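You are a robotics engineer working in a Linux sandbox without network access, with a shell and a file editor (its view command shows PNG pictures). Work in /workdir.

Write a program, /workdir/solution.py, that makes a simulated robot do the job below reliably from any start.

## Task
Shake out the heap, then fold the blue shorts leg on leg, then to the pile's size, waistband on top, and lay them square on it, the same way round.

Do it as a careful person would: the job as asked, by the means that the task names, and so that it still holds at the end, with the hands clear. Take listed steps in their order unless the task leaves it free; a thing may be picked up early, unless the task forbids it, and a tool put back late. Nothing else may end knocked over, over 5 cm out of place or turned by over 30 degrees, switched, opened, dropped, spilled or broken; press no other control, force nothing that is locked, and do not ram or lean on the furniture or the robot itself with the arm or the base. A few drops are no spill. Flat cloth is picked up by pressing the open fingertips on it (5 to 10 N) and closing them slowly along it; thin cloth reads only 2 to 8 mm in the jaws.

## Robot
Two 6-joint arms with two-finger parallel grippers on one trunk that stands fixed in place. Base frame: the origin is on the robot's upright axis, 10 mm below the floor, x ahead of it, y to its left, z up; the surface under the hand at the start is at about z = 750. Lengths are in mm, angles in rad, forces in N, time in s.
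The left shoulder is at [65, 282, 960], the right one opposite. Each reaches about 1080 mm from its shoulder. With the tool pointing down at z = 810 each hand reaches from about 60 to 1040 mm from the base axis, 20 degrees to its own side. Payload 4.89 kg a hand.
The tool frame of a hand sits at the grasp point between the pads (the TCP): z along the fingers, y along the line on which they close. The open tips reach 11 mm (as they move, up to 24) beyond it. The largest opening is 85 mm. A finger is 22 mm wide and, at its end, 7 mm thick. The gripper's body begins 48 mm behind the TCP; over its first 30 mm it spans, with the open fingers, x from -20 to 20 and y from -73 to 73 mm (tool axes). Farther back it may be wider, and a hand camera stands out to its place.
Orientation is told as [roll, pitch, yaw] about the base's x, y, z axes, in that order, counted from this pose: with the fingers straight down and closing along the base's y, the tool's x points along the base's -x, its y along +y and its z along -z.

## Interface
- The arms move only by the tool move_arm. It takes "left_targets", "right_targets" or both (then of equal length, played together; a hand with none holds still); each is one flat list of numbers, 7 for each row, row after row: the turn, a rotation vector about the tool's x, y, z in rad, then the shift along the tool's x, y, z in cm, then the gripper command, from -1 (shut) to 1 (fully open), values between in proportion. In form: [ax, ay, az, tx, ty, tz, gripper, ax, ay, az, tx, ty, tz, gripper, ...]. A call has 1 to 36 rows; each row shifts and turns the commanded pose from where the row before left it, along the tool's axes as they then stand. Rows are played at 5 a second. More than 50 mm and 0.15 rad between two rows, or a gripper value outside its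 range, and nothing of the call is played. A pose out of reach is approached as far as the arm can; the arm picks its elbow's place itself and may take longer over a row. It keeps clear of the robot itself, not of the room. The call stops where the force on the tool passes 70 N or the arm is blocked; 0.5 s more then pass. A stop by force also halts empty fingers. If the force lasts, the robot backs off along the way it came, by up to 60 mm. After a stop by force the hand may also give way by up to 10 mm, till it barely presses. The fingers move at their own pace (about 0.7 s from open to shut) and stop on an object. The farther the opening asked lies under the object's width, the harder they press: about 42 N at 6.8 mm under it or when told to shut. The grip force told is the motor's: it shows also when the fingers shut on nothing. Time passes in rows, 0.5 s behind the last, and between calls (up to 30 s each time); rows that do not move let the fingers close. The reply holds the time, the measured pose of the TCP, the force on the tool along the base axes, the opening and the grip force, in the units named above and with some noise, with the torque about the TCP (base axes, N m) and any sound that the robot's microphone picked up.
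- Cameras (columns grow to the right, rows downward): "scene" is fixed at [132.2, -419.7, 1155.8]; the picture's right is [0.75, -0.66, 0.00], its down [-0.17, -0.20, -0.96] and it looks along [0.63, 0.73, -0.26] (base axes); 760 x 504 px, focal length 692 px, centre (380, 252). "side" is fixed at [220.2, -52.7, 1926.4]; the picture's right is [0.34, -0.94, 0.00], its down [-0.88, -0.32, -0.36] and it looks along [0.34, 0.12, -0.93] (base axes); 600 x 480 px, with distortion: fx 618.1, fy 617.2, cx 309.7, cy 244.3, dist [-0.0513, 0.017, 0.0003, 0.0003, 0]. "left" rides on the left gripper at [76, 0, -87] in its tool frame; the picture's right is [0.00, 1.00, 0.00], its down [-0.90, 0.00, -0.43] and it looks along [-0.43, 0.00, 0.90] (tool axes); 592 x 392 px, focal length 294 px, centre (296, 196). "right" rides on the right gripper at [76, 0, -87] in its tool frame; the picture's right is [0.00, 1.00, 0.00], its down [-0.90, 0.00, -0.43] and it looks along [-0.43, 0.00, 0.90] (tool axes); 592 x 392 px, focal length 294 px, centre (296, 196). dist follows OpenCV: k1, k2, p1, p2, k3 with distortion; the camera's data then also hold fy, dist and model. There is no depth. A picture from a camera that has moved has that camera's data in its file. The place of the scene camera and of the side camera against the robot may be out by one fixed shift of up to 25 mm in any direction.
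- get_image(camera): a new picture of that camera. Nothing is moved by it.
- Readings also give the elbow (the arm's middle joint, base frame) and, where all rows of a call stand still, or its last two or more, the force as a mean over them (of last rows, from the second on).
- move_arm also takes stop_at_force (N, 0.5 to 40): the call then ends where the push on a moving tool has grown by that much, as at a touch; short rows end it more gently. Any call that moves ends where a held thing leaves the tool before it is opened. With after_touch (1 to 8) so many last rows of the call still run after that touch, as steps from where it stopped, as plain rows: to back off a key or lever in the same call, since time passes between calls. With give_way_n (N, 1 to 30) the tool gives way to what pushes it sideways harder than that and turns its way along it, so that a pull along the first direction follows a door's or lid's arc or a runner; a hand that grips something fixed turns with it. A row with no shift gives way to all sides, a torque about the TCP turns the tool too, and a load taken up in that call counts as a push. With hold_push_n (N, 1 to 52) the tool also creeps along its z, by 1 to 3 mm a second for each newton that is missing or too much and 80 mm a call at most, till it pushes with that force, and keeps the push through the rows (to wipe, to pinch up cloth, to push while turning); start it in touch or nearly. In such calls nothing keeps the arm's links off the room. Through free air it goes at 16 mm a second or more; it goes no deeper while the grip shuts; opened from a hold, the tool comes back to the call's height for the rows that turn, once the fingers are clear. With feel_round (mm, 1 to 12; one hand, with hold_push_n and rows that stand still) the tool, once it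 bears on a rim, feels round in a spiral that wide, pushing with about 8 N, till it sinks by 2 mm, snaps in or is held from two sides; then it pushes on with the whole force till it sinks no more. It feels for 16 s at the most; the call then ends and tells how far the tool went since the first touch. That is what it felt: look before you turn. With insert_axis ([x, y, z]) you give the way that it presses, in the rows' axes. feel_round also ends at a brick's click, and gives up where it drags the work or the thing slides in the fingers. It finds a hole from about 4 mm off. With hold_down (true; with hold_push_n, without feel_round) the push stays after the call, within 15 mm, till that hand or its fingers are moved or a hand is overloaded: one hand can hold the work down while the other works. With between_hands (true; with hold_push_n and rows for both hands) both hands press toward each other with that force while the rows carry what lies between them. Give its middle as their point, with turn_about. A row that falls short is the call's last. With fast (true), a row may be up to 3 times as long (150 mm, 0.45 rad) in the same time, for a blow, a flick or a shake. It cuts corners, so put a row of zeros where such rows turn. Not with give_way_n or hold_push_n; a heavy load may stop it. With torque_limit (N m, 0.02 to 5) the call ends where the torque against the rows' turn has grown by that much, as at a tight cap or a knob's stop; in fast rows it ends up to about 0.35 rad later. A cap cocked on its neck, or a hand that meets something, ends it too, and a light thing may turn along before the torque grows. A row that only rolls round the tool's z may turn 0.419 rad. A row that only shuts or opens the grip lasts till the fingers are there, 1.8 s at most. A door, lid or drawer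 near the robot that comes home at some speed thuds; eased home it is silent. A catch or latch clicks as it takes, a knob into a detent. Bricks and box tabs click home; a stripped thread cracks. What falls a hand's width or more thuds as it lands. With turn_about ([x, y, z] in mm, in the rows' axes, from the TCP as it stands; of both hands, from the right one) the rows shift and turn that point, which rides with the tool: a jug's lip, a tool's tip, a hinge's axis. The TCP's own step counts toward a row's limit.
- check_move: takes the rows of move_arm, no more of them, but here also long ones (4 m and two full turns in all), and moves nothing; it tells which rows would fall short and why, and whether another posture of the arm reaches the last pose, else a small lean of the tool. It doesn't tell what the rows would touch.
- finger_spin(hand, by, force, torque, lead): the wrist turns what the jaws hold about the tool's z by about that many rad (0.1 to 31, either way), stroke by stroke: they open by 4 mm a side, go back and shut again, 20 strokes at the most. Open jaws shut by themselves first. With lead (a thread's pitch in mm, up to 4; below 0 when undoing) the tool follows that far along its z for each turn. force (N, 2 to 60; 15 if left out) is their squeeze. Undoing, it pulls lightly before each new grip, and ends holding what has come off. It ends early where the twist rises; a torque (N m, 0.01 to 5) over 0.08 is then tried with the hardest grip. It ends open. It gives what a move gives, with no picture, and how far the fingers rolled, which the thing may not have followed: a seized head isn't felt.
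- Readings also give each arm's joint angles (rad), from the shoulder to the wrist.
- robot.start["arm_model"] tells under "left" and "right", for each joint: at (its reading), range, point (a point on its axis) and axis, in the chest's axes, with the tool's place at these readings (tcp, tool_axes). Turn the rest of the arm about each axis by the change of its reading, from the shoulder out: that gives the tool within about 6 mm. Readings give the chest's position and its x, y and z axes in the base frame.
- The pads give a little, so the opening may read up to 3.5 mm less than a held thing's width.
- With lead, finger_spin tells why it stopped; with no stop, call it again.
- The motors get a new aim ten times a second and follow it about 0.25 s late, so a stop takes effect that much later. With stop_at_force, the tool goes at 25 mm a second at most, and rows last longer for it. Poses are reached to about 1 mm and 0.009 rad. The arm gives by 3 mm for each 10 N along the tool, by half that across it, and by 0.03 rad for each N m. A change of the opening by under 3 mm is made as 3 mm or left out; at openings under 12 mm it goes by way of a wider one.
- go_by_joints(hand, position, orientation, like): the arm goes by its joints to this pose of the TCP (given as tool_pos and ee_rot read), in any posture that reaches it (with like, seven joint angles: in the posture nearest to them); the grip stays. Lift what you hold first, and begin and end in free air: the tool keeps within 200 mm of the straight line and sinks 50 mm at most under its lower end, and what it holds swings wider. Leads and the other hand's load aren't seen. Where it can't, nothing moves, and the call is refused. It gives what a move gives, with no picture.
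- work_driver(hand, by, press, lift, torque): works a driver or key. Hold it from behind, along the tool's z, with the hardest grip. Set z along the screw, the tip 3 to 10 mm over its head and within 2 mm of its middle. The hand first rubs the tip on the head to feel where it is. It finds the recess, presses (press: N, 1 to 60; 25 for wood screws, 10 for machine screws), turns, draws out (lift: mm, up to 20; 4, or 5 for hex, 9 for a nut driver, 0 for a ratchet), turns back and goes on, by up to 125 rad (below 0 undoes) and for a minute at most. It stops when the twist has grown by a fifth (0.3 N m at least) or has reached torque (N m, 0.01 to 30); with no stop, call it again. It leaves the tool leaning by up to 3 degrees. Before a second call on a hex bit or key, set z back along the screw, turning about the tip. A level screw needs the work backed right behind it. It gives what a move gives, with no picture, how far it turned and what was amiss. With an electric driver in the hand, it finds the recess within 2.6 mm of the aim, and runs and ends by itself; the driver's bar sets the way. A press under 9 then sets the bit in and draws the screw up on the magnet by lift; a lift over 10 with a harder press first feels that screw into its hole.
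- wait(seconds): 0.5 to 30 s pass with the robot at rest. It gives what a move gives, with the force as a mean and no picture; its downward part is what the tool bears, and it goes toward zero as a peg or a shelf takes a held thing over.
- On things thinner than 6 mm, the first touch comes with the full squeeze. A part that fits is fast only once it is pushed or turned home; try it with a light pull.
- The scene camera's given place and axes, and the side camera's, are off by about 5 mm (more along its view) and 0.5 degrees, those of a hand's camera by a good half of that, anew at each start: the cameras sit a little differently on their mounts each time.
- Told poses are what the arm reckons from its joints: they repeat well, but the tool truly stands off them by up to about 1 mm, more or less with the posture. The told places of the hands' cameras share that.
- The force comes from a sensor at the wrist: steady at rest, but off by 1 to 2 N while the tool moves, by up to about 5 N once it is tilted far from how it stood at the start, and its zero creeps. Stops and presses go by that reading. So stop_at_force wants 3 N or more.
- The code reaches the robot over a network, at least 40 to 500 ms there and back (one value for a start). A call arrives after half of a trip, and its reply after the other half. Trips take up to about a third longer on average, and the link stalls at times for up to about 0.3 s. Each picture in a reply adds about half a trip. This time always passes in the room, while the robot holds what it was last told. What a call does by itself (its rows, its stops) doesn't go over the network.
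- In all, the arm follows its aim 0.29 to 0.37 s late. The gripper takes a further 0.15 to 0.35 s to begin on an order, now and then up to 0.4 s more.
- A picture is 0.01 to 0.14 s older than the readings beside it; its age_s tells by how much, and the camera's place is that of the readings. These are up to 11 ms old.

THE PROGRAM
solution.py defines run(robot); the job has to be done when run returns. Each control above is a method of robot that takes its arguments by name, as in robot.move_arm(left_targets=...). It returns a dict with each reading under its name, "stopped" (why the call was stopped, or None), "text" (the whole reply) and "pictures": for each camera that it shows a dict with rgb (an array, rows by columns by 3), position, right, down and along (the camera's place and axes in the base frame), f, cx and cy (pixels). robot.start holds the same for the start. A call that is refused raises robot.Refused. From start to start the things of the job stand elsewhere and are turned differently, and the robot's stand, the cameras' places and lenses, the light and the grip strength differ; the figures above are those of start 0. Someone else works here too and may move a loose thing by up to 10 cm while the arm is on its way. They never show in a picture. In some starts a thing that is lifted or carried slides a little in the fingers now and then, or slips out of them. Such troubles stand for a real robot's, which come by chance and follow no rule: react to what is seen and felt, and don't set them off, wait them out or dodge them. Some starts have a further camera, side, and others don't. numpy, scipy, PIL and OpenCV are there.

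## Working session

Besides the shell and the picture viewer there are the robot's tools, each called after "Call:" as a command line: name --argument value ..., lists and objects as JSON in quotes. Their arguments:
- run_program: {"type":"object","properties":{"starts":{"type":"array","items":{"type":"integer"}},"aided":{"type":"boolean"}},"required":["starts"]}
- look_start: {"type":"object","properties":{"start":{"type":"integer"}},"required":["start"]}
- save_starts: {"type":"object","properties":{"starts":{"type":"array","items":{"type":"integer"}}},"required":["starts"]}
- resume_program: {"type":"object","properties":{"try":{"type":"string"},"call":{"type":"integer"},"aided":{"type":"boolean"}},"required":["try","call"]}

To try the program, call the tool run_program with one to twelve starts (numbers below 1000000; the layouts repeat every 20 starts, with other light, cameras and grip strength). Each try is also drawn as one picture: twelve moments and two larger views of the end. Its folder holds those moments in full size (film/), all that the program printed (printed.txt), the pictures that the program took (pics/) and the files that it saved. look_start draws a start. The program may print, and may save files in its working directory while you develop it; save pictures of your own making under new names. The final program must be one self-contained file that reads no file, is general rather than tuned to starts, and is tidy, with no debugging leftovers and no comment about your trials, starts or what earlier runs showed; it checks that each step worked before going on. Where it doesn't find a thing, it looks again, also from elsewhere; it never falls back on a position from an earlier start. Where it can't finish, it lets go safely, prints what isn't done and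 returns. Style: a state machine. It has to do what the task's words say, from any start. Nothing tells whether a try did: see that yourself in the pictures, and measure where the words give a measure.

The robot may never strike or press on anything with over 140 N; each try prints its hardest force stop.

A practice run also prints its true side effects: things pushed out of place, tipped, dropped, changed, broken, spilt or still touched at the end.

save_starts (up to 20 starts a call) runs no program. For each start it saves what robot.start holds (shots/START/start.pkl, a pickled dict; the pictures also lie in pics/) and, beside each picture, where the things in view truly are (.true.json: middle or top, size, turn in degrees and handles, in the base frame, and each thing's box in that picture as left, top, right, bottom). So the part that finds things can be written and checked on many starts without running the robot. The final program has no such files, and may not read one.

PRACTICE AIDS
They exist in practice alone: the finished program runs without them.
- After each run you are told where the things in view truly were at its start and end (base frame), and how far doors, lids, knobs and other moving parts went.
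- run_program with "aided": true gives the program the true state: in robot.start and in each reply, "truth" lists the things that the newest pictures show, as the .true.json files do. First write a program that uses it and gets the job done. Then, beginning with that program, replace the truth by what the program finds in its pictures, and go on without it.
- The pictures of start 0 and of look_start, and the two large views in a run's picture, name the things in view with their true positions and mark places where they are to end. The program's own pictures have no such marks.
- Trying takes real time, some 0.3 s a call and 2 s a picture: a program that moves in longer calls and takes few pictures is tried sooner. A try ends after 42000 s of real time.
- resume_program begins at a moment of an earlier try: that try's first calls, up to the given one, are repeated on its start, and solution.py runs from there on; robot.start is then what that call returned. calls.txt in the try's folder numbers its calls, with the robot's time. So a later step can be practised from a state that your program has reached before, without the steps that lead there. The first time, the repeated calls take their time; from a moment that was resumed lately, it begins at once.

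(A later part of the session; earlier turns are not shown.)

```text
truly, parts that move: letter flap of flat 7 turns from 0 (shut) to 80 (open) degrees: -0 at the start, -0 to -0 on the way, -0 at the end; letter box door of flat 7 turns from 0 (shut) to 88 (open) degrees: 0 at the start, 0 to 0 on the way, 0 at the end; letter box door of flat 5 turns from 0 (shut) to 88 (open) degrees: 0 at the start, 0 to 0 on the way, 0 at the end; letter flap of flat 5 turns from 0 (shut) to 80 (open) degrees: -0 at the start, -0 to -0 on the way, -0 at the end; letter box lock of flat 5 turns from 0 (shut) to 90 (open) degrees: 0 at the start, 0 to 0 on the way, 0 at the end; letter box lock of flat 7 turns from 0 (shut) to 90 (open) degrees: 0 at the start, 0 to 0 on the way, 0 at the end; letter flap of flat 6 turns from 0 (shut) to 80 (open) degrees: -0 at the start, -0 to -0 on the way, -0 at the end; letter box door of flat 6 turns from 0 (shut) to 88 (open) degrees: 0 at the start, 0 to 0 on the way, 0 at the end
618.0, -140.0, 1068.8] [0.0, 0.002, 0.0] F [0.0, 0.0, 0.0] op 85.0 0.0
     {'centre': [653.0, 76.0, 774.0], 'corners': [[593.0, 212.0, 814.0], [514.0, 11.0, 745.0], [785.0, -31.0, 774.0], [726.0, 173.0, 761.0]], 'top_z': 838.0, 'own_corners': [[677.0, 29.0, 745.0], [677.0, 142.0, 745.0], [703.0, 136.0, 772.0], [707.0, 58.0, 745.0]], 'lies_open': 0.21, 'neck': [626.0, 157.0, 793.0]}
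look t 4.7 stop None pics [] wall 8412.2
    left [401.1, 200.1, 1380.1] [-0.002, 0.099, 0.0] F [0.4, 0.7, -0.1] op 85.0 0.0
    right [400.2, -199.8, 1380.4] [0.0, 0.099, 0.0] F [0.1, -0.3, 0.0] op 85.0 0.0
     {'centre': [653.0, 76.0, 774.0], 'corners': [[593.0, 212.0, 814.0], [514.0, 11.0, 745.0], [785.0, -31.0, 774.0], [726.0, 173.0, 761.0]], 'top_z': 838.0, 'own_corners': [[677.0, 29.0, 745.0], [677.0, 142.0, 745.0], [703.0, 136.0, 772.0], [707.0, 58.0, 745.0]], 'lies_open': 0.21, 'neck': [626.0, 157.0, 793.0]}
look t 7.7 stop None pics [] wall 8414.6
    left [399.1, 200.4, 1200.1] [0.3, 0.3, -0.002] F [1.9, 0.9, 0.3] op 85.0 0.0
    right [399.7, -199.9, 1200.1] [-0.295, 0.299, 0.005] F [-0.1, -1.3, 0.4] op 85.0 0.0
     {'centre': [653.0, 76.0, 774.0], 'corners': [[593.0, 212.0, 814.0], [514.0, 11.0, 745.0], [785.0, -31.0, 774.0], [726.0, 173.0, 761.0]], 'top_z': 838.0, 'own_corners': [[677.0, 29.0, 745.0], [677.0, 142.0, 745.0], [703.0, 136.0, 772.0], [707.0, 58.0, 745.0]], 'lies_open': 0.21, 'neck': [626.0, 157.0, 793.0]}
look t 11.6 stop None pics [] wall 8417.5
    left [446.6, 153.8, 1061.9] [0.105, -1.178, 0.199] F [1.4, -3.5, -1.7] op 85.0 0.1
    right [441.5, -159.1, 1075.1] [-0.22, -1.042, -0.262] F [0.9, 0.0, -1.5] op 85.0 0.0
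     {'centre': [653.0, 76.0, 774.0], 'corners': [[593.0, 212.0, 814.0], [514.0, 11.0, 745.0], [785.0, -31.0, 774.0], [726.0, 173.0, 761.0]], 'top_z': 838.0, 'own_corners': [[677.0, 29.0, 745.0], [677.0, 142.0, 745.0], [703.0, 136.0, 772.0], [707.0, 58.0, 745.0]], 'lies_open': 0.21, 'neck': [626.0, 157.0, 793.0]}
end t 11.6 stop None pics [] wall 8418.6
    left [446.6, 153.8, 1061.9] [0.105, -1.178, 0.199] F [1.4, -3.5, -1.7] op 85.0 0.1
    right [441.5, -159.1, 1075.1] [-0.22, -1.042, -0.262] F [0.9, 0.0, -1.5] op 85.0 0.0
     {'centre': [653.0, 76.0, 774.0], 'corners': [[593.0, 212.0, 814.0], [514.0, 11.0, 745.0], [785.0, -31.0, 774.0], [726.0, 173.0, 761.0]], 'top_z': 838.0, 'own_corners': [[677.0, 29.0, 745.0], [677.0, 142.0, 745.0], [703.0, 136.0, 772.0], [707.0, 58.0, 745.0]], 'lies_open': 0.21, 'neck': [626.0, 157.0, 793.0]}

start 23: the program ran to its end; ended at 11 s after 10 calls; force stops 0; side effects: none; picture: runs/003_start23/film.png
truly, at the start (base frame, mm): blue shorts middle [655.0, -40.0, 780.0], its own corners (two of the hem, then the upper outer ends) [[671.0, -90.0, 751.0], [689.0, 22.0, 751.0], [714.0, 11.0, 779.0], [705.0, -67.0, 751.0]], the middle of its top edge [642.0, 45.0, 799.0], 21% lying open; letter box door of flat 7 middle [528.0, -601.0, 1016.0], turned to 0.0 degrees (shut 0.0, open 88.0); letter flap of flat 7 middle [528.0, -602.0, 1050.0], turned to -0.0 degrees (shut 0.0, open 80.0); folded shorts middle [508.0, 337.0, 783.0], turned -78.0 degrees; folded shorts middle [502.0, 334.0, 766.0], turned -81.0 degrees; letter box door of flat 5 middle [528.0, -601.0, 1141.0], turned to 0.0 degrees (shut 0.0, open 88.0); work board middle [514.0, 335.0, 754.0], turned -79.0 degrees; letter box lock of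 flat 7 middle [427.0, -607.0, 1000.0], turned to 0.0 degrees (shut 0.0, open 90.0); letter flap of flat 5 middle [528.0, -602.0, 1175.0], turned to -0.0 degrees (shut 0.0, open 80.0); letter box lock of flat 5 middle [427.0, -607.0, 1125.0], turned to 0.0 degrees (shut 0.0, open 90.0)
truly, at the end (base frame, mm): blue shorts middle [655.0, -40.0, 780.0], its own corners (two of the hem, then the upper outer ends) [[671.0, -90.0, 751.0], [689.0, 22.0, 751.0], [714.0, 11.0, 779.0], [705.0, -67.0, 751.0]], the middle of its top edge [642.0, 45.0, 799.0], 21% lying open; folded shorts middle [508.0, 337.0, 783.0], turned -78.0 degrees; folded shorts middle [502.0, 334.0, 766.0], turned -81.0 degrees; work board middle [514.0, 335.0, 754.0], turned -79.0 degrees
truly, parts that move: letter box door of flat 7 turns from 0 (shut) to 88 (open) degrees: 0 at the start, 0 to 0 on the way, 0 at the end; letter flap of flat 7 turns from 0 (shut) to 80 (open) degrees: -0 at the start, -0 to -0 on the way, -0 at the end; letter box door of flat 5 turns from 0 (shut) to 88 (open) degrees: 0 at the start, 0 to 0 on the way, 0 at the end; letter box lock of flat 7 turns from 0 (shut) to 90 (open) degrees: 0 at the start, 0 to 0 on the way, 0 at the end; letter flap of flat 5 turns from 0 (shut) to 80 (open) degrees: -0 at the start, -0 to -0 on the way, -0 at the end; letter box lock of flat 5 turns from 0 (shut) to 90 (open) degrees: 0 at the start, 0 to 0 on the way, 0 at the end; letter flap of flat 8 turns from 0 (shut) to 80 (open) degrees: -0 at the start, -0 to -0 on the way, -0 at the end; letter box door of flat 8 turns from 0 (shut) to 88 (open) degrees: 0 at the start, 0 to 0 on the way, 0 at the end
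4.4, -240.6, 1026.5] [0.0, -0.002, 0.0] F [0.0, 0.0, 0.0] op 85.2 0.0
     {'centre': [655.0, -40.0, 780.0], 'corners': [[619.0, 105.0, 820.0], [507.0, -79.0, 751.0], [766.0, -168.0, 781.0], [743.0, 43.0, 767.0]], 'top_z': 845.0, 'own_corners': [[671.0, -90.0, 751.0], [689.0, 22.0, 751.0], [714.0, 11.0, 779.0], [705.0, -67.0, 751.0]], 'lies_open': 0.21, 'neck': [642.0, 45.0, 799.0]}
look t 4.6 stop None pics [] wall 8412.1
    left [401.5, 200.4, 1380.2] [0.0, 0.105, 0.0] F [0.1, 0.2, -0.6] op 85.2 0.0
    right [401.2, -200.1, 1380.1] [0.002, 0.103, 0.0] F [0.2, 0.2, -0.5] op 85.2 0.0
     {'centre': [655.0, -40.0, 780.0], 'corners': [[619.0, 105.0, 820.0], [507.0, -79.0, 751.0], [766.0, -168.0, 781.0], [743.0, 43.0, 767.0]], 'top_z': 845.0, 'own_corners': [[671.0, -90.0, 751.0], [689.0, 22.0, 751.0], [714.0, 11.0, 779.0], [705.0, -67.0, 751.0]], 'lies_open': 0.21, 'neck': [642.0, 45.0, 799.0]}
look t 7.1 stop None pics [] wall 8414.2
    left [399.7, 199.9, 1200.1] [0.3, 0.299, 0.003] F [0.4, 0.1, 0.4] op 85.2 0.0
    right [399.9, -200.3, 1200.0] [-0.298, 0.3, 0.0] F [0.0, -0.3, -0.1] op 85.2 0.1
     {'centre': [655.0, -40.0, 780.0], 'corners': [[619.0, 105.0, 820.0], [507.0, -79.0, 751.0], [766.0, -168.0, 781.0], [743.0, 43.0, 767.0]], 'top_z': 845.0, 'own_corners': [[671.0, -90.0, 751.0], [689.0, 22.0, 751.0], [714.0, 11.0, 779.0], [705.0, -67.0, 751.0]], 'lies_open': 0.21, 'neck': [642.0, 45.0, 799.0]}
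look t 10.6 stop None pics [] wall 8417.0
    left [446.1, 153.3, 1062.3] [0.108, -1.182, 0.19] F [-0.9, 1.1, -0.4] op 85.2 0.0
    right [441.6, -158.6, 1075.4] [-0.218, -1.038, -0.256] F [-1.7, 0.7, 0.7] op 85.2 0.0
     {'centre': [655.0, -40.0, 780.0], 'corners': [[619.0, 105.0, 820.0], [507.0, -79.0, 751.0], [766.0, -168.0, 781.0], [743.0, 43.0, 767.0]], 'top_z': 845.0, 'own_corners': [[671.0, -90.0, 751.0], [689.0, 22.0, 751.0], [714.0, 11.0, 779.0], [705.0, -67.0, 751.0]], 'lies_open': 0.21, 'neck': [642.0, 45.0, 799.0]}
end t 10.6 stop None pics [] wall 8417.8
    left [446.1, 153.3, 1062.3] [0.108, -1.182, 0.19] F [-0.9, 1.1, -0.4] op 85.2 0.0
    right [441.6, -158.6, 1075.4] [-0.218, -1.038, -0.256] F [-1.7, 0.7, 0.7] op 85.2 0.0
     {'centre': [655.0, -40.0, 780.0], 'corners': [[619.0, 105.0, 820.0], [507.0, -79.0, 751.0], [766.0, -168.0, 781.0], [743.0, 43.0, 767.0]], 'top_z': 845.0, 'own_corners': [[671.0, -90.0, 751.0], [689.0, 22.0, 751.0], [714.0, 11.0, 779.0], [705.0, -67.0, 751.0]], 'lies_open': 0.21, 'neck': [642.0, 45.0, 799.0]}

start 24: the program ran to its end; ended at 10 s after 10 calls; force stops 0; side effects: none; picture: runs/003_start24/film.png
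truly, at the start (base frame, mm): blue shorts middle [630.0, -33.0, 773.0], its own corners (two of the hem, then the upper outer ends) [[678.0, -48.0, 741.0], [682.0, 70.0, 741.0], [575.0, 91.0, 744.0], [537.0, -55.0, 743.0]], the middle of its top edge [616.0, 44.0, 741.0], 18% lying open; letter flap of flat 7 middle [519.0, -583.0, 1040.0], turned to -0.0 degrees (shut 0.0, open 80.0); letter box door of flat 7 middle [519.0, -582.0, 1006.0], turned to 0.0 degrees (shut 0.0, open 88.0); letter box door of flat 5 middle [519.0, -582.0, 1131.0], turned to 0.0 degrees (shut 0.0, open 88.0); letter flap of flat 5 middle [519.0, -583.0, 1165.0], turned to -0.0 degrees (shut 0.0, open 80.0); letter box lock of flat 5 middle [418.0, -587.0, 1115.0], turned to 0.0 degrees (shut 0.0, open 90.0); letter box lock of flat 7 middle [418.0, -587.0, 990.0], turned to 0.0 degrees (shut 0.0, open 90.0); folded shorts middle [475.0, 376.0, 773.0], turned -98.0 degrees; folded shorts middle [465.0, 368.0, 756.0], turned -101.0 degrees; work board middle [480.0, 373.0, 744.0], turned -99.0 degrees
truly, at the end (base frame, mm): blue shorts middle [630.0, -33.0, 773.0], its own corners (two of the hem, then the upper outer ends) [[678.0, -48.0, 741.0], [682.0, 70.0, 741.0], [575.0, 91.0, 744.0], [537.0, -55.0, 743.0]], the middle of its top edge [616.0, 44.0, 741.0], 18% lying open; folded shorts middle [475.0, 376.0, 773.0], turned -98.0 degrees; folded shorts middle [465.0, 368.0, 756.0], turned -101.0 degrees; work board middle [480.0, 373.0, 744.0], turned -99.0 degrees; letter flap of flat 7 middle [519.0, -583.0, 1040.0], turned to -0.0 degrees (shut 0.0, open 80.0); letter box door of flat 5 middle [519.0, -582.0, 1131.0], turned to 0.0 degrees (shut 0.0, open 88.0); letter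 box door of flat 7 middle [519.0, -582.0, 1006.0], turned to 0.0 degrees (shut 0.0, open 88.0); letter flap of flat 5 middle [519.0, -583.0, 1165.0], turned to -0.0 degrees (shut 0.0, open 80.0)
truly, parts that move: letter flap of flat 7 turns from 0 (shut) to 80 (open) degrees: -0 at the start, -0 to -0 on the way, -0 at the end; letter box door of flat 7 turns from 0 (shut) to 88 (open) degrees: 0 at the start, 0 to 0 on the way, 0 at the end; letter box door of flat 5 turns from 0 (shut) to 88 (open) degrees: 0 at the start, 0 to 0 on the way, 0 at the end; letter flap of flat 5 turns from 0 (shut) to 80 (open) degrees: -0 at the start, -0 to -0 on the way, -0 at the end; letter box lock of flat 5 turns from 0 (shut) to 90 (open) degrees: 0 at the start, 0 to 0 on the way, 0 at the end; letter box lock of flat 7 turns from 0 (shut) to 90 (open) degrees: 0 at the start, 0 to 0 on the way, 0 at the end; letter flap of flat 8 turns from 0 (shut) to 80 (open) degrees: -0 at the start, -0 to -0 on the way, -0 at the end; letter box door of flat 6 turns from 0 (shut) to 88 (open) degrees: 0 at the start, 0 to 0 on the way, 0 at the end
.7, -261.3, 1060.4] [0.0, 0.0, 0.002] F [0.0, 0.0, 0.0] op 85.2 0.0
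     {'centre': [630.0, -33.0, 773.0], 'corners': [[687.0, 84.0, 741.0], [517.0, 43.0, 751.0], [569.0, -127.0, 742.0], [715.0, -101.0, 785.0]], 'top_z': 862.0, 'own_corners': [[678.0, -48.0, 741.0], [682.0, 70.0, 741.0], [575.0, 91.0, 744.0], [537.0, -55.0, 743.0]], 'lies_open': 0.18, 'neck': [616.0, 44.0, 741.0]}
look t 4.0 stop None pics [] wall 8400.3
    left [399.6, 200.7, 1380.7] [0.0, 0.101, 0.0] F [0.5, 0.4, -0.4] op 85.2 0.0
    right [401.1, -200.2, 1380.4] [0.003, 0.1, 0.0] F [0.1, -0.1, 0.0] op 85.2 0.1
     {'centre': [630.0, -33.0, 773.0], 'corners': [[687.0, 84.0, 741.0], [517.0, 43.0, 751.0], [569.0, -127.0, 742.0], [715.0, -101.0, 785.0]], 'top_z': 862.0, 'own_corners': [[678.0, -48.0, 741.0], [682.0, 70.0, 741.0], [575.0, 91.0, 744.0], [537.0, -55.0, 743.0]], 'lies_open': 0.18, 'neck': [616.0, 44.0, 741.0]}
look t 6.4 stop None pics [] wall 8402.3
    left [400.8, 199.6, 1199.5] [0.298, 0.3, -0.002] F [1.9, 1.2, 0.0] op 85.2 0.0
    right [399.5, -199.9, 1200.2] [-0.302, 0.304, -0.003] F [-0.6, -0.5, 0.3] op 85.2 0.0
     {'centre': [630.0, -33.0, 773.0], 'corners': [[687.0, 84.0, 741.0], [517.0, 43.0, 751.0], [569.0, -127.0, 742.0], [715.0, -101.0, 785.0]], 'top_z': 862.0, 'own_corners': [[678.0, -48.0, 741.0], [682.0, 70.0, 741.0], [575.0, 91.0, 744.0], [537.0, -55.0, 743.0]], 'lies_open': 0.18, 'neck': [616.0, 44.0, 741.0]}
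look t 9.8 stop None pics [] wall 8405.3
    left [446.1, 154.8, 1062.5] [0.11, -1.182, 0.192] F [-2.7, 1.6, 4.1] op 85.2 0.1
    right [441.6, -157.6, 1075.3] [-0.213, -1.044, -0.262] F [-1.4, -0.5, 0.1] op 85.2 0.1
     {'centre': [630.0, -33.0, 773.0], 'corners': [[687.0, 84.0, 741.0], [517.0, 43.0, 751.0], [569.0, -127.0, 742.0], [715.0, -101.0, 785.0]], 'top_z': 862.0, 'own_corners': [[678.0, -48.0, 741.0], [682.0, 70.0, 741.0], [575.0, 91.0, 744.0], [537.0, -55.0, 743.0]], 'lies_open': 0.18, 'neck': [616.0, 44.0, 741.0]}
end t 9.8 stop None pics [] wall 8406.1
    left [446.1, 154.8, 1062.5] [0.11, -1.182, 0.192] F [-2.7, 1.6, 4.1] op 85.2 0.1
    right [441.6, -157.6, 1075.3] [-0.213, -1.044, -0.262] F [-1.4, -0.5, 0.1] op 85.2 0.1
     {'centre': [630.0, -33.0, 773.0], 'corners': [[687.0, 84.0, 741.0], [517.0, 43.0, 751.0], [569.0, -127.0, 742.0], [715.0, -101.0, 785.0]], 'top_z': 862.0, 'own_corners': [[678.0, -48.0, 741.0], [682.0, 70.0, 741.0], [575.0, 91.0, 744.0], [537.0, -55.0, 743.0]], 'lies_open': 0.18, 'neck': [616.0, 44.0, 741.0]}

start 25: the program ran to its end; ended at 13 s after 10 calls; force stops 0; side effects: none; picture: runs/003_start25/film.png
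truly, at the start (base frame, mm): blue shorts middle [637.0, 47.0, 769.0], its own corners (two of the hem, then the upper outer ends) [[686.0, 39.0, 737.0], [673.0, 156.0, 737.0], [564.0, 162.0, 740.0], [547.0, 12.0, 739.0]], the middle of its top edge [612.0, 121.0, 737.0], 18% lying open; folded shorts middle [439.0, 421.0, 769.0], turned -86.0 degrees; folded shorts middle [433.0, 407.0, 752.0], turned -88.0 degrees; work board middle [445.0, 419.0, 740.0], turned -87.0 degrees; work board middle [864.0, 225.0, 1360.0], turned -87.0 degrees
truly, at the end (base frame, mm): blue shorts middle [637.0, 47.0, 769.0], its own corners (two of the hem, then the upper outer ends) [[686.0, 39.0, 737.0], [673.0, 156.0, 737.0], [564.0, 162.0, 740.0], [547.0, 12.0, 739.0]], the middle of its top edge [612.0, 121.0, 737.0], 18% lying open; letter box lock of flat 5 middle [505.0, -532.0, 1111.0], turned to 0.0 degrees (shut 0.0, open 90.0); letter box lock of flat 7 middle [505.0, -532.0, 986.0], turned to 0.0 degrees (shut 0.0, open 90.0); letter flap of flat 7 middle [604.0, -513.0, 1036.0], turned to -0.0 degrees (shut 0.0, open 80.0); letter box door of flat 5 middle [604.0, -512.0, 1127.0], turned to 0.0 degrees (shut 0.0, open 88.0); letter box door of flat 8 middle [334.0, -528.0, 1002.0], turned to 0.0 degrees (shut 0.0, open 88.0); letter box door of flat 7 middle [604.0, -512.0, 1002.0], turned to 0.0 degrees (shut 0.0, open 88.0); letter flap of flat 5 middle [604.0, -513.0, 1161.0], turned to -0.0 degrees (shut 0.0, open 80.0); folded shorts middle [439.0, 421.0, 769.0], turned -86.0 degrees; folded shorts middle [433.0, 407.0, 752.0], turned -88.0 degrees; work board middle [445.0, 419.0, 740.0], turned -87.0 degrees
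truly, parts that move: letter flap of flat 6 turns from 0 (shut) to 80 (open) degrees: -0 at the start, -0 to -0 on the way, -0 at the end; letter box door of flat 6 turns from 0 (shut) to 88 (open) degrees: 0 at the start, 0 to 0 on the way, 0 at the end; letter flap of flat 5 turns from 0 (shut) to 80 (open) degrees: -0 at the start, -0 to -0 on the way, -0 at the end; letter box lock of flat 5 turns from 0 (shut) to 90 (open) degrees: 0 at the start, 0 to 0 on the way, 0 at the end; letter box door of flat 5 turns from 0 (shut) to 88 (open) degrees: 0 at the start, 0 to 0 on the way, 0 at the end; letter flap of flat 8 turns from 0 (shut) to 80 (open) degrees: -0 at the start, -0 to -0 on the way, -0 at the end; letter box door of flat 8 turns from 0 (shut) to 88 (open) degrees: 0 at the start, 0 to 0 on the way, 0 at the end; letter flap of flat 7 turns from 0 (shut) to 80 (open) degrees: -0 at the start, -0 to -0 on the way, -0 at the end
 -165.0, 1099.2] [0.0, 0.0, 0.002] F [0.0, 0.0, 0.0] op 85.1 0.1
     {'centre': [637.0, 47.0, 769.0], 'corners': [[676.0, 170.0, 737.0], [514.0, 107.0, 747.0], [589.0, -55.0, 738.0], [730.0, -9.0, 781.0]], 'top_z': 858.0, 'own_corners': [[686.0, 39.0, 737.0], [673.0, 156.0, 737.0], [564.0, 162.0, 740.0], [547.0, 12.0, 739.0]], 'lies_open': 0.18, 'neck': [612.0, 121.0, 737.0]}
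look t 5.1 stop None pics [] wall 8401.0
    left [400.8, 201.4, 1380.5] [0.0, 0.105, 0.0] F [0.1, 0.1, 0.2] op 85.1 0.2
    right [400.6, -200.3, 1379.3] [0.0, 0.105, 0.002] F [-0.2, -0.1, -0.4] op 85.1 0.0
     {'centre': [637.0, 47.0, 769.0], 'corners': [[676.0, 170.0, 737.0], [514.0, 107.0, 747.0], [589.0, -55.0, 738.0], [730.0, -9.0, 781.0]], 'top_z': 858.0, 'own_corners': [[686.0, 39.0, 737.0], [673.0, 156.0, 737.0], [564.0, 162.0, 740.0], [547.0, 12.0, 739.0]], 'lies_open': 0.18, 'neck': [612.0, 121.0, 737.0]}
look t 8.0 stop None pics [] wall 8403.4
    left [400.9, 198.9, 1200.2] [0.295, 0.299, -0.005] F [0.3, -0.1, 0.8] op 85.1 0.1
    right [400.5, -200.0, 1200.8] [-0.299, 0.297, -0.002] F [0.5, -0.2, -0.1] op 85.1 0.1
     {'centre': [637.0, 47.0, 769.0], 'corners': [[676.0, 170.0, 737.0], [514.0, 107.0, 747.0], [589.0, -55.0, 738.0], [730.0, -9.0, 781.0]], 'top_z': 858.0, 'own_corners': [[686.0, 39.0, 737.0], [673.0, 156.0, 737.0], [564.0, 162.0, 740.0], [547.0, 12.0, 739.0]], 'lies_open': 0.18, 'neck': [612.0, 121.0, 737.0]}
look t 11.9 stop None pics [] wall 8406.5
    left [446.3, 154.9, 1061.8] [0.107, -1.178, 0.194] F [-2.4, -0.7, 1.4] op 85.1 0.1
    right [442.2, -158.5, 1075.8] [-0.213, -1.04, -0.271] F [0.4, -0.6, 1.9] op 85.1 0.1
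     {'centre': [637.0, 47.0, 769.0], 'corners': [[676.0, 170.0, 737.0], [514.0, 107.0, 747.0], [589.0, -55.0, 738.0], [730.0, -9.0, 781.0]], 'top_z': 858.0, 'own_corners': [[686.0, 39.0, 737.0], [673.0, 156.0, 737.0], [564.0, 162.0, 740.0], [547.0, 12.0, 739.0]], 'lies_open': 0.18, 'neck': [612.0, 121.0, 737.0]}
end t 11.9 stop None pics [] wall 8407.9
    left [446.3, 154.9, 1061.8] [0.107, -1.178, 0.194] F [-2.4, -0.7, 1.4] op 85.1 0.1
    right [442.2, -158.5, 1075.8] [-0.213, -1.04, -0.271] F [0.4, -0.6, 1.9] op 85.1 0.1
     {'centre': [637.0, 47.0, 769.0], 'corners': [[676.0, 170.0, 737.0], [514.0, 107.0, 747.0], [589.0, -55.0, 738.0], [730.0, -9.0, 781.0]], 'top_z': 858.0, 'own_corners': [[686.0, 39.0, 737.0], [673.0, 156.0, 737.0], [564.0, 162.0, 740.0], [547.0, 12.0, 739.0]], 'lies_open': 0.18, 'neck': [612.0, 121.0, 737.0]}

start 27: the program ran to its end; ended at 13 s after 10 calls; force stops 0; side effects: none; picture: runs/003_start27/film.png
truly, at the start (base frame, mm): blue shorts middle [644.0, -89.0, 775.0], its own corners (two of the hem, then the upper outer ends) [[629.0, -39.0, 745.0], [608.0, -150.0, 745.0], [583.0, -139.0, 773.0], [594.0, -62.0, 745.0]], the middle of its top edge [654.0, -175.0, 793.0], 21% lying open; letter box door of flat 7 middle [529.0, -662.0, 1010.0], turned to 0.0 degrees (shut 0.0, open 88.0); letter flap of flat 7 middle [529.0, -663.0, 1044.0], turned to -0.0 degrees (shut 0.0, open 80.0); letter box door of flat 5 middle [529.0, -662.0, 1135.0], turned to 0.0 degrees (shut 0.0, open 88.0); letter flap of flat 5 middle [529.0, -663.0, 1169.0], turned to -0.0 degrees (shut 0.0, open 80.0); folded shorts middle [545.0, 272.0, 777.0], turned -104.0 degrees; letter box lock of flat 7 middle [428.0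, -666.0, 994.0], turned to 0.0 degrees (shut 0.0, open 90.0); letter box lock of flat 5 middle [428.0, -666.0, 1119.0], turned to 0.0 degrees (shut 0.0, open 90.0); folded shorts middle [539.0, 269.0, 760.0], turned -107.0 degrees; work board middle [550.0, 268.0, 748.0], turned -106.0 degrees; letter box door of flat 8 middle [260.0, -634.0, 1010.0], turned to 0.0 degrees (shut 0.0, open 88.0); letter flap of flat 8 middle [261.0, -635.0, 1044.0], turned to -0.0 degrees (shut 0.0, open 80.0); guest towel middle [805.0, -634.0, 767.0], its own corners [[764.0, -631.0, 747.0], [881.0, -720.0, 747.0], [923.0, -599.0, 747.0], [650.0, -605.0, 746.0]], 26% lying open
truly, at the end (base frame, mm): blue shorts middle [644.0, -89.0, 775.0], its own corners (two of the hem, then the upper outer ends) [[629.0, -39.0, 745.0], [608.0, -150.0, 745.0], [583.0, -139.0, 773.0], [594.0, -62.0, 745.0]], the middle of its top edge [654.0, -175.0, 793.0], 21% lying open; folded shorts middle [545.0, 272.0, 777.0], turned -104.0 degrees; folded shorts middle [539.0, 269.0, 760.0], turned -107.0 degrees; work board middle [550.0, 268.0, 748.0], turned -106.0 degrees
truly, parts that move: letter box door of flat 7 turns from 0 (shut) to 88 (open) degrees: 0 at the start, 0 to 0 on the way, 0 at the end; letter flap of flat 7 turns from 0 (shut) to 80 (open) degrees: -0 at the start, -0 to -0 on the way, -0 at the end; letter box door of flat 5 turns from 0 (shut) to 88 (open) degrees: 0 at the start, 0 to 0 on the way, 0 at the end; letter flap of flat 5 turns from 0 (shut) to 80 (open) degrees: -0 at the start, -0 to -0 on the way, -0 at the end; letter box lock of flat 7 turns from 0 (shut) to 90 (open) degrees: 0 at the start, 0 to 0 on the way, 0 at the end; letter box lock of flat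 5 turns from 0 (shut) to 90 (open) degrees: 0 at the start, 0 to 0 on the way, 0 at the end; letter box door of flat 8 turns from 0 (shut) to 88 (open) degrees: 0 at the start, 0 to 0 on the way, 0 at the end; letter flap of flat 8 turns from 0 (shut) to 80 (open) degrees: -0 at the start, -0 to -0 on the way, -0 at the end
 0.0, 0.0] op 85.2 0.0
     {'centre': [644.0, -89.0, 775.0], 'corners': [[535.0, 41.0, 775.0], [554.0, -171.0, 761.0], [676.0, -235.0, 814.0], [793.0, -53.0, 745.0]], 'top_z': 839.0, 'own_corners': [[629.0, -39.0, 745.0], [608.0, -150.0, 745.0], [583.0, -139.0, 773.0], [594.0, -62.0, 745.0]], 'lies_open': 0.21, 'neck': [654.0, -175.0, 793.0]}
look t 4.7 stop None pics [] wall 8412.4
    left [399.8, 199.7, 1379.3] [-0.002, 0.101, 0.003] F [-0.1, 0.3, -0.6] op 85.2 0.0
    right [401.5, -200.7, 1380.0] [0.003, 0.099, 0.0] F [-0.2, -0.7, -0.4] op 85.2 0.1
     {'centre': [644.0, -89.0, 775.0], 'corners': [[535.0, 41.0, 775.0], [554.0, -171.0, 761.0], [676.0, -235.0, 814.0], [793.0, -53.0, 745.0]], 'top_z': 839.0, 'own_corners': [[629.0, -39.0, 745.0], [608.0, -150.0, 745.0], [583.0, -139.0, 773.0], [594.0, -62.0, 745.0]], 'lies_open': 0.21, 'neck': [654.0, -175.0, 793.0]}
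look t 7.8 stop None pics [] wall 8414.8
    left [400.5, 200.2, 1200.7] [0.3, 0.302, -0.004] F [-0.2, 1.3, -0.3] op 85.2 0.0
    right [399.3, -200.0, 1200.4] [-0.299, 0.304, -0.002] F [-0.3, -1.4, 0.1] op 85.2 0.0
     {'centre': [644.0, -89.0, 775.0], 'corners': [[535.0, 41.0, 775.0], [554.0, -171.0, 761.0], [676.0, -235.0, 814.0], [793.0, -53.0, 745.0]], 'top_z': 839.0, 'own_corners': [[629.0, -39.0, 745.0], [608.0, -150.0, 745.0], [583.0, -139.0, 773.0], [594.0, -62.0, 745.0]], 'lies_open': 0.21, 'neck': [654.0, -175.0, 793.0]}
look t 11.8 stop None pics [] wall 8417.7
    left [445.9, 154.7, 1061.2] [0.105, -1.18, 0.198] F [2.7, -2.6, 1.5] op 85.2 0.0
    right [441.8, -158.9, 1075.2] [-0.218, -1.04, -0.26] F [-1.3, -2.2, 1.0] op 85.2 0.1
     {'centre': [644.0, -89.0, 775.0], 'corners': [[535.0, 41.0, 775.0], [554.0, -171.0, 761.0], [676.0, -235.0, 814.0], [793.0, -53.0, 745.0]], 'top_z': 839.0, 'own_corners': [[629.0, -39.0, 745.0], [608.0, -150.0, 745.0], [583.0, -139.0, 773.0], [594.0, -62.0, 745.0]], 'lies_open': 0.21, 'neck': [654.0, -175.0, 793.0]}
end t 11.8 stop None pics [] wall 8418.8
    left [445.9, 154.7, 1061.2] [0.105, -1.18, 0.198] F [2.7, -2.6, 1.5] op 85.2 0.0
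    right [441.8, -158.9, 1075.2] [-0.218, -1.04, -0.26] F [-1.3, -2.2, 1.0] op 85.2 0.1
     {'centre': [644.0, -89.0, 775.0], 'corners': [[535.0, 41.0, 775.0], [554.0, -171.0, 761.0], [676.0, -235.0, 814.0], [793.0, -53.0, 745.0]], 'top_z': 839.0, 'own_corners': [[629.0, -39.0, 745.0], [608.0, -150.0, 745.0], [583.0, -139.0, 773.0], [594.0, -62.0, 745.0]], 'lies_open': 0.21, 'neck': [654.0, -175.0, 793.0]}

start 29: the program ran to its end; ended at 11 s after 10 calls; force stops 0; side effects: none; picture: runs/003_start29/film.png
truly, at the start (base frame, mm): blue shorts middle [674.0, -104.0, 769.0], its own corners (two of the hem, then the upper outer ends) [[689.0, -154.0, 740.0], [710.0, -43.0, 740.0], [735.0, -54.0, 767.0], [724.0, -132.0, 740.0]], the middle of its top edge [664.0, -18.0, 788.0], 21% lying open; letter box door of flat 7 middle [532.0, -661.0, 1005.0], turned to 0.0 degrees (shut 0.0, open 88.0); folded shorts middle [527.0, 263.0, 771.0], turned -99.0 degrees; folded shorts middle [518.0, 255.0, 755.0], turned -102.0 degrees; work board middle [532.0, 259.0, 743.0], turned -101.0 degrees; letter box door of flat 6 middle [264.0, -632.0, 1130.0], turned to 0.0 degrees (shut 0.0, open 88.0); letter box door of flat 8 middle [264.0, -632.0, 1005.0], turned to 0.0 degrees (shut 0.0, open 88.0); work board middle [911.0, 23.0, 1363.0], turned -96.0 degrees
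truly, at the end (base frame, mm): blue shorts middle [674.0, -104.0, 769.0], its own corners (two of the hem, then the upper outer ends) [[689.0, -154.0, 740.0], [710.0, -43.0, 740.0], [735.0, -54.0, 767.0], [724.0, -132.0, 740.0]], the middle of its top edge [664.0, -18.0, 788.0], 21% lying open; folded shorts middle [527.0, 263.0, 771.0], turned -99.0 degrees; folded shorts middle [518.0, 255.0, 755.0], turned -102.0 degrees; work board middle [532.0, 259.0, 743.0], turned -101.0 degrees
truly, parts that move: letter box door of flat 7 turns from 0 (shut) to 88 (open) degrees: 0 at the start, 0 to 0 on the way, 0 at the end; letter box door of flat 6 turns from 0 (shut) to 88 (open) degrees: 0 at the start, 0 to 0 on the way, 0 at the end; letter box door of flat 8 turns from 0 (shut) to 88 (open) degrees: 0 at the start, 0 to 0 on the way, 0 at the end
] F [0.0, 0.0, 0.0] op 85.2 0.0
     {'centre': [674.0, -104.0, 769.0], 'corners': [[642.0, 42.0, 809.0], [525.0, -139.0, 740.0], [782.0, -234.0, 769.0], [764.0, -23.0, 756.0]], 'top_z': 833.0, 'own_corners': [[689.0, -154.0, 740.0], [710.0, -43.0, 740.0], [735.0, -54.0, 767.0], [724.0, -132.0, 740.0]], 'lies_open': 0.21, 'neck': [664.0, -18.0, 788.0]}
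look t 4.6 stop None pics [] wall 8400.5
    left [400.8, 200.2, 1380.0] [0.001, 0.103, 0.0] F [0.1, -0.5, -0.4] op 85.2 0.1
    right [400.7, -200.2, 1379.2] [0.002, 0.098, 0.0] F [0.4, 0.1, 0.1] op 85.2 0.0
     {'centre': [674.0, -104.0, 769.0], 'corners': [[642.0, 42.0, 809.0], [525.0, -139.0, 740.0], [782.0, -234.0, 769.0], [764.0, -23.0, 756.0]], 'top_z': 833.0, 'own_corners': [[689.0, -154.0, 740.0], [710.0, -43.0, 740.0], [735.0, -54.0, 767.0], [724.0, -132.0, 740.0]], 'lies_open': 0.21, 'neck': [664.0, -18.0, 788.0]}
look t 7.2 stop None pics [] wall 8402.5
    left [399.8, 200.1, 1200.3] [0.295, 0.3, -0.003] F [0.3, -0.1, 0.1] op 85.2 0.2
    right [398.9, -200.4, 1200.6] [-0.3, 0.305, 0.0] F [0.1, -0.2, 1.3] op 85.2 0.0
     {'centre': [674.0, -104.0, 769.0], 'corners': [[642.0, 42.0, 809.0], [525.0, -139.0, 740.0], [782.0, -234.0, 769.0], [764.0, -23.0, 756.0]], 'top_z': 833.0, 'own_corners': [[689.0, -154.0, 740.0], [710.0, -43.0, 740.0], [735.0, -54.0, 767.0], [724.0, -132.0, 740.0]], 'lies_open': 0.21, 'neck': [664.0, -18.0, 788.0]}
look t 10.8 stop None pics [] wall 8405.5
    left [446.5, 154.5, 1061.2] [0.11, -1.182, 0.188] F [-3.5, 0.1, -0.9] op 85.2 0.0
    right [441.7, -158.9, 1075.4] [-0.208, -1.038, -0.27] F [0.1, -0.9, -0.8] op 85.2 0.0
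     {'centre': [674.0, -104.0, 769.0], 'corners': [[642.0, 42.0, 809.0], [525.0, -139.0, 740.0], [782.0, -234.0, 769.0], [764.0, -23.0, 756.0]], 'top_z': 833.0, 'own_corners': [[689.0, -154.0, 740.0], [710.0, -43.0, 740.0], [735.0, -54.0, 767.0], [724.0, -132.0, 740.0]], 'lies_open': 0.21, 'neck': [664.0, -18.0, 788.0]}
end t 10.8 stop None pics [] wall 8406.4
    left [446.5, 154.5, 1061.2] [0.11, -1.182, 0.188] F [-3.5, 0.1, -0.9] op 85.2 0.0
    right [441.7, -158.9, 1075.4] [-0.208, -1.038, -0.27] F [0.1, -0.9, -0.8] op 85.2 0.0
     {'centre': [674.0, -104.0, 769.0], 'corners': [[642.0, 42.0, 809.0], [525.0, -139.0, 740.0], [782.0, -234.0, 769.0], [764.0, -23.0, 756.0]], 'top_z': 833.0, 'own_corners': [[689.0, -154.0, 740.0], [710.0, -43.0, 740.0], [735.0, -54.0, 767.0], [724.0, -132.0, 740.0]], 'lies_open': 0.21, 'neck': [664.0, -18.0, 788.0]}

start 31: the program ran to its end; ended at 12 s after 10 calls; force stops 0; side effects: none; picture: runs/003_start31/film.png
truly, at the start (base frame, mm): blue shorts middle [673.0, 36.0, 765.0], its own corners (two of the hem, then the upper outer ends) [[698.0, -10.0, 735.0], [697.0, 103.0, 735.0], [723.0, 97.0, 763.0], [728.0, 19.0, 735.0]], the middle of its top edge [646.0, 118.0, 783.0], 21% lying open; folded shorts middle [426.0, 385.0, 767.0], turned -78.0 degrees; folded shorts middle [422.0, 375.0, 750.0], turned -80.0 degrees; work board middle [432.0, 383.0, 738.0], turned -79.0 degrees
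truly, at the end (base frame, mm): blue shorts middle [673.0, 36.0, 765.0], its own corners (two of the hem, then the upper outer ends) [[698.0, -10.0, 735.0], [697.0, 103.0, 735.0], [723.0, 97.0, 763.0], [728.0, 19.0, 735.0]], the middle of its top edge [646.0, 118.0, 783.0], 21% lying open; folded shorts middle [426.0, 385.0, 767.0], turned -78.0 degrees; folded shorts middle [422.0, 375.0, 750.0], turned -80.0 degrees; work board middle [432.0, 383.0, 738.0], turned -79.0 degrees; letter flap of flat 8 middle [378.0, -565.0, 1034.0], turned to -0.0 degrees (shut 0.0, open 80.0); letter box door of flat 6 middle [377.0, -564.0, 1125.0], turned to 0.0 degrees (shut 0.0, open 88.0); letter box door of flat 8 middle [377.0, -564.0, 1000.0], turned to 0.0 degrees (shut 0.0, open 88.0); letter box lock of flat 5 middle [548.0, -562.0, 1109.0], turned to 0.0 degrees (shut 0.0, open 90.0); letter box lock of flat 7 middle [548.0, -562.0, 984.0], turned to 0.0 degrees (shut 0.0, open 90.0); letter flap of flat 7 middle [646.0, -539.0, 1034.0], turned to -0.0 degrees (shut 0.0, open 80.0); letter box door of flat 5 middle [646.0, -538.0, 1125.0], turned to 0.0 degrees (shut 0.0, open 88.0); letter box door of flat 7 middle [646.0, -538.0, 1000.0], turned to 0.0 degrees (shut 0.0, open 88.0); letter flap of flat 5 middle [646.0, -539.0, 1159.0], turned to -0.0 degrees (shut 0.0, open 80.0)
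truly, parts that move: letter flap of flat 6 turns from 0 (shut) to 80 (open) degrees: -0 at the start, -0 to -0 on the way, -0 at the end; letter box door of flat 6 turns from 0 (shut) to 88 (open) degrees: 0 at the start, 0 to 0 on the way, 0 at the end; letter flap of flat 8 turns from 0 (shut) to 80 (open) degrees: -0 at the start, -0 to -0 on the way, -0 at the end; letter box lock of flat 5 turns from 0 (shut) to 90 (open) degrees: 0 at the start, 0 to 0 on the way, 0 at the end; letter box door of flat 8 turns from 0 (shut) to 88 (open) degrees: 0 at the start, 0 to 0 on the way, 0 at the end; letter flap of flat 5 turns from 0 (shut) to 80 (open) degrees: -0 at the start, -0 to -0 on the way, -0 at the end; letter box door of flat 5 turns from 0 (shut) to 88 (open) degrees: 0 at the start, 0 to 0 on the way, 0 at the end; letter box lock of flat 7 turns from 0 (shut) to 90 (open) degrees: 0 at the start, 0 to 0 on the way, 0 at the end
1, 1031.0] [-0.002, 0.002, 0.0] F [0.0, 0.0, 0.0] op 85.3 0.1
     {'centre': [673.0, 36.0, 765.0], 'corners': [[613.0, 173.0, 804.0], [534.0, -28.0, 735.0], [805.0, -70.0, 765.0], [746.0, 134.0, 751.0]], 'top_z': 829.0, 'own_corners': [[698.0, -10.0, 735.0], [697.0, 103.0, 735.0], [723.0, 97.0, 763.0], [728.0, 19.0, 735.0]], 'lies_open': 0.21, 'neck': [646.0, 118.0, 783.0]}
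look t 6.1 stop None pics [] wall 8413.3
    left [399.7, 200.2, 1379.8] [0.0, 0.099, 0.0] F [0.3, 0.5, -0.3] op 85.3 0.1
    right [399.6, -200.8, 1380.2] [0.004, 0.096, -0.002] F [0.2, 0.1, -0.2] op 85.3 0.0
     {'centre': [673.0, 36.0, 765.0], 'corners': [[613.0, 173.0, 804.0], [534.0, -28.0, 735.0], [805.0, -70.0, 765.0], [746.0, 134.0, 751.0]], 'top_z': 829.0, 'own_corners': [[698.0, -10.0, 735.0], [697.0, 103.0, 735.0], [723.0, 97.0, 763.0], [728.0, 19.0, 735.0]], 'lies_open': 0.21, 'neck': [646.0, 118.0, 783.0]}
look t 8.3 stop None pics [] wall 8415.5
    left [400.3, 199.6, 1200.3] [0.298, 0.306, -0.005] F [1.0, 1.1, 0.1] op 85.3 0.0
    right [399.0, -200.6, 1199.9] [-0.305, 0.3, 0.002] F [1.3, 0.0, 0.4] op 85.3 0.1
     {'centre': [673.0, 36.0, 765.0], 'corners': [[613.0, 173.0, 804.0], [534.0, -28.0, 735.0], [805.0, -70.0, 765.0], [746.0, 134.0, 751.0]], 'top_z': 829.0, 'own_corners': [[698.0, -10.0, 735.0], [697.0, 103.0, 735.0], [723.0, 97.0, 763.0], [728.0, 19.0, 735.0]], 'lies_open': 0.21, 'neck': [646.0, 118.0, 783.0]}
look t 11.7 stop None pics [] wall 8418.1
    left [446.2, 154.9, 1061.8] [0.1, -1.187, 0.197] F [-0.5, -2.8, -0.9] op 85.3 0.0
    right [442.0, -158.1, 1074.8] [-0.215, -1.045, -0.264] F [1.1, -1.9, -1.5] op 85.3 0.0
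     {'centre': [673.0, 36.0, 765.0], 'corners': [[613.0, 173.0, 804.0], [534.0, -28.0, 735.0], [805.0, -70.0, 765.0], [746.0, 134.0, 751.0]], 'top_z': 829.0, 'own_corners': [[698.0, -10.0, 735.0], [697.0, 103.0, 735.0], [723.0, 97.0, 763.0], [728.0, 19.0, 735.0]], 'lies_open': 0.21, 'neck': [646.0, 118.0, 783.0]}
end t 11.7 stop None pics [] wall 8419.0
    left [446.2, 154.9, 1061.8] [0.1, -1.187, 0.197] F [-0.5, -2.8, -0.9] op 85.3 0.0
    right [442.0, -158.1, 1074.8] [-0.215, -1.045, -0.264] F [1.1, -1.9, -1.5] op 85.3 0.0
     {'centre': [673.0, 36.0, 765.0], 'corners': [[613.0, 173.0, 804.0], [534.0, -28.0, 735.0], [805.0, -70.0, 765.0], [746.0, 134.0, 751.0]], 'top_z': 829.0, 'own_corners': [[698.0, -10.0, 735.0], [697.0, 103.0, 735.0], [723.0, 97.0, 763.0], [728.0, 19.0, 735.0]], 'lies_open': 0.21, 'neck': [646.0, 118.0, 783.0]}

start 32: the program ran to its end; ended at 11 s after 10 calls; force stops 0; side effects: none; picture: runs/003_start32/film.png
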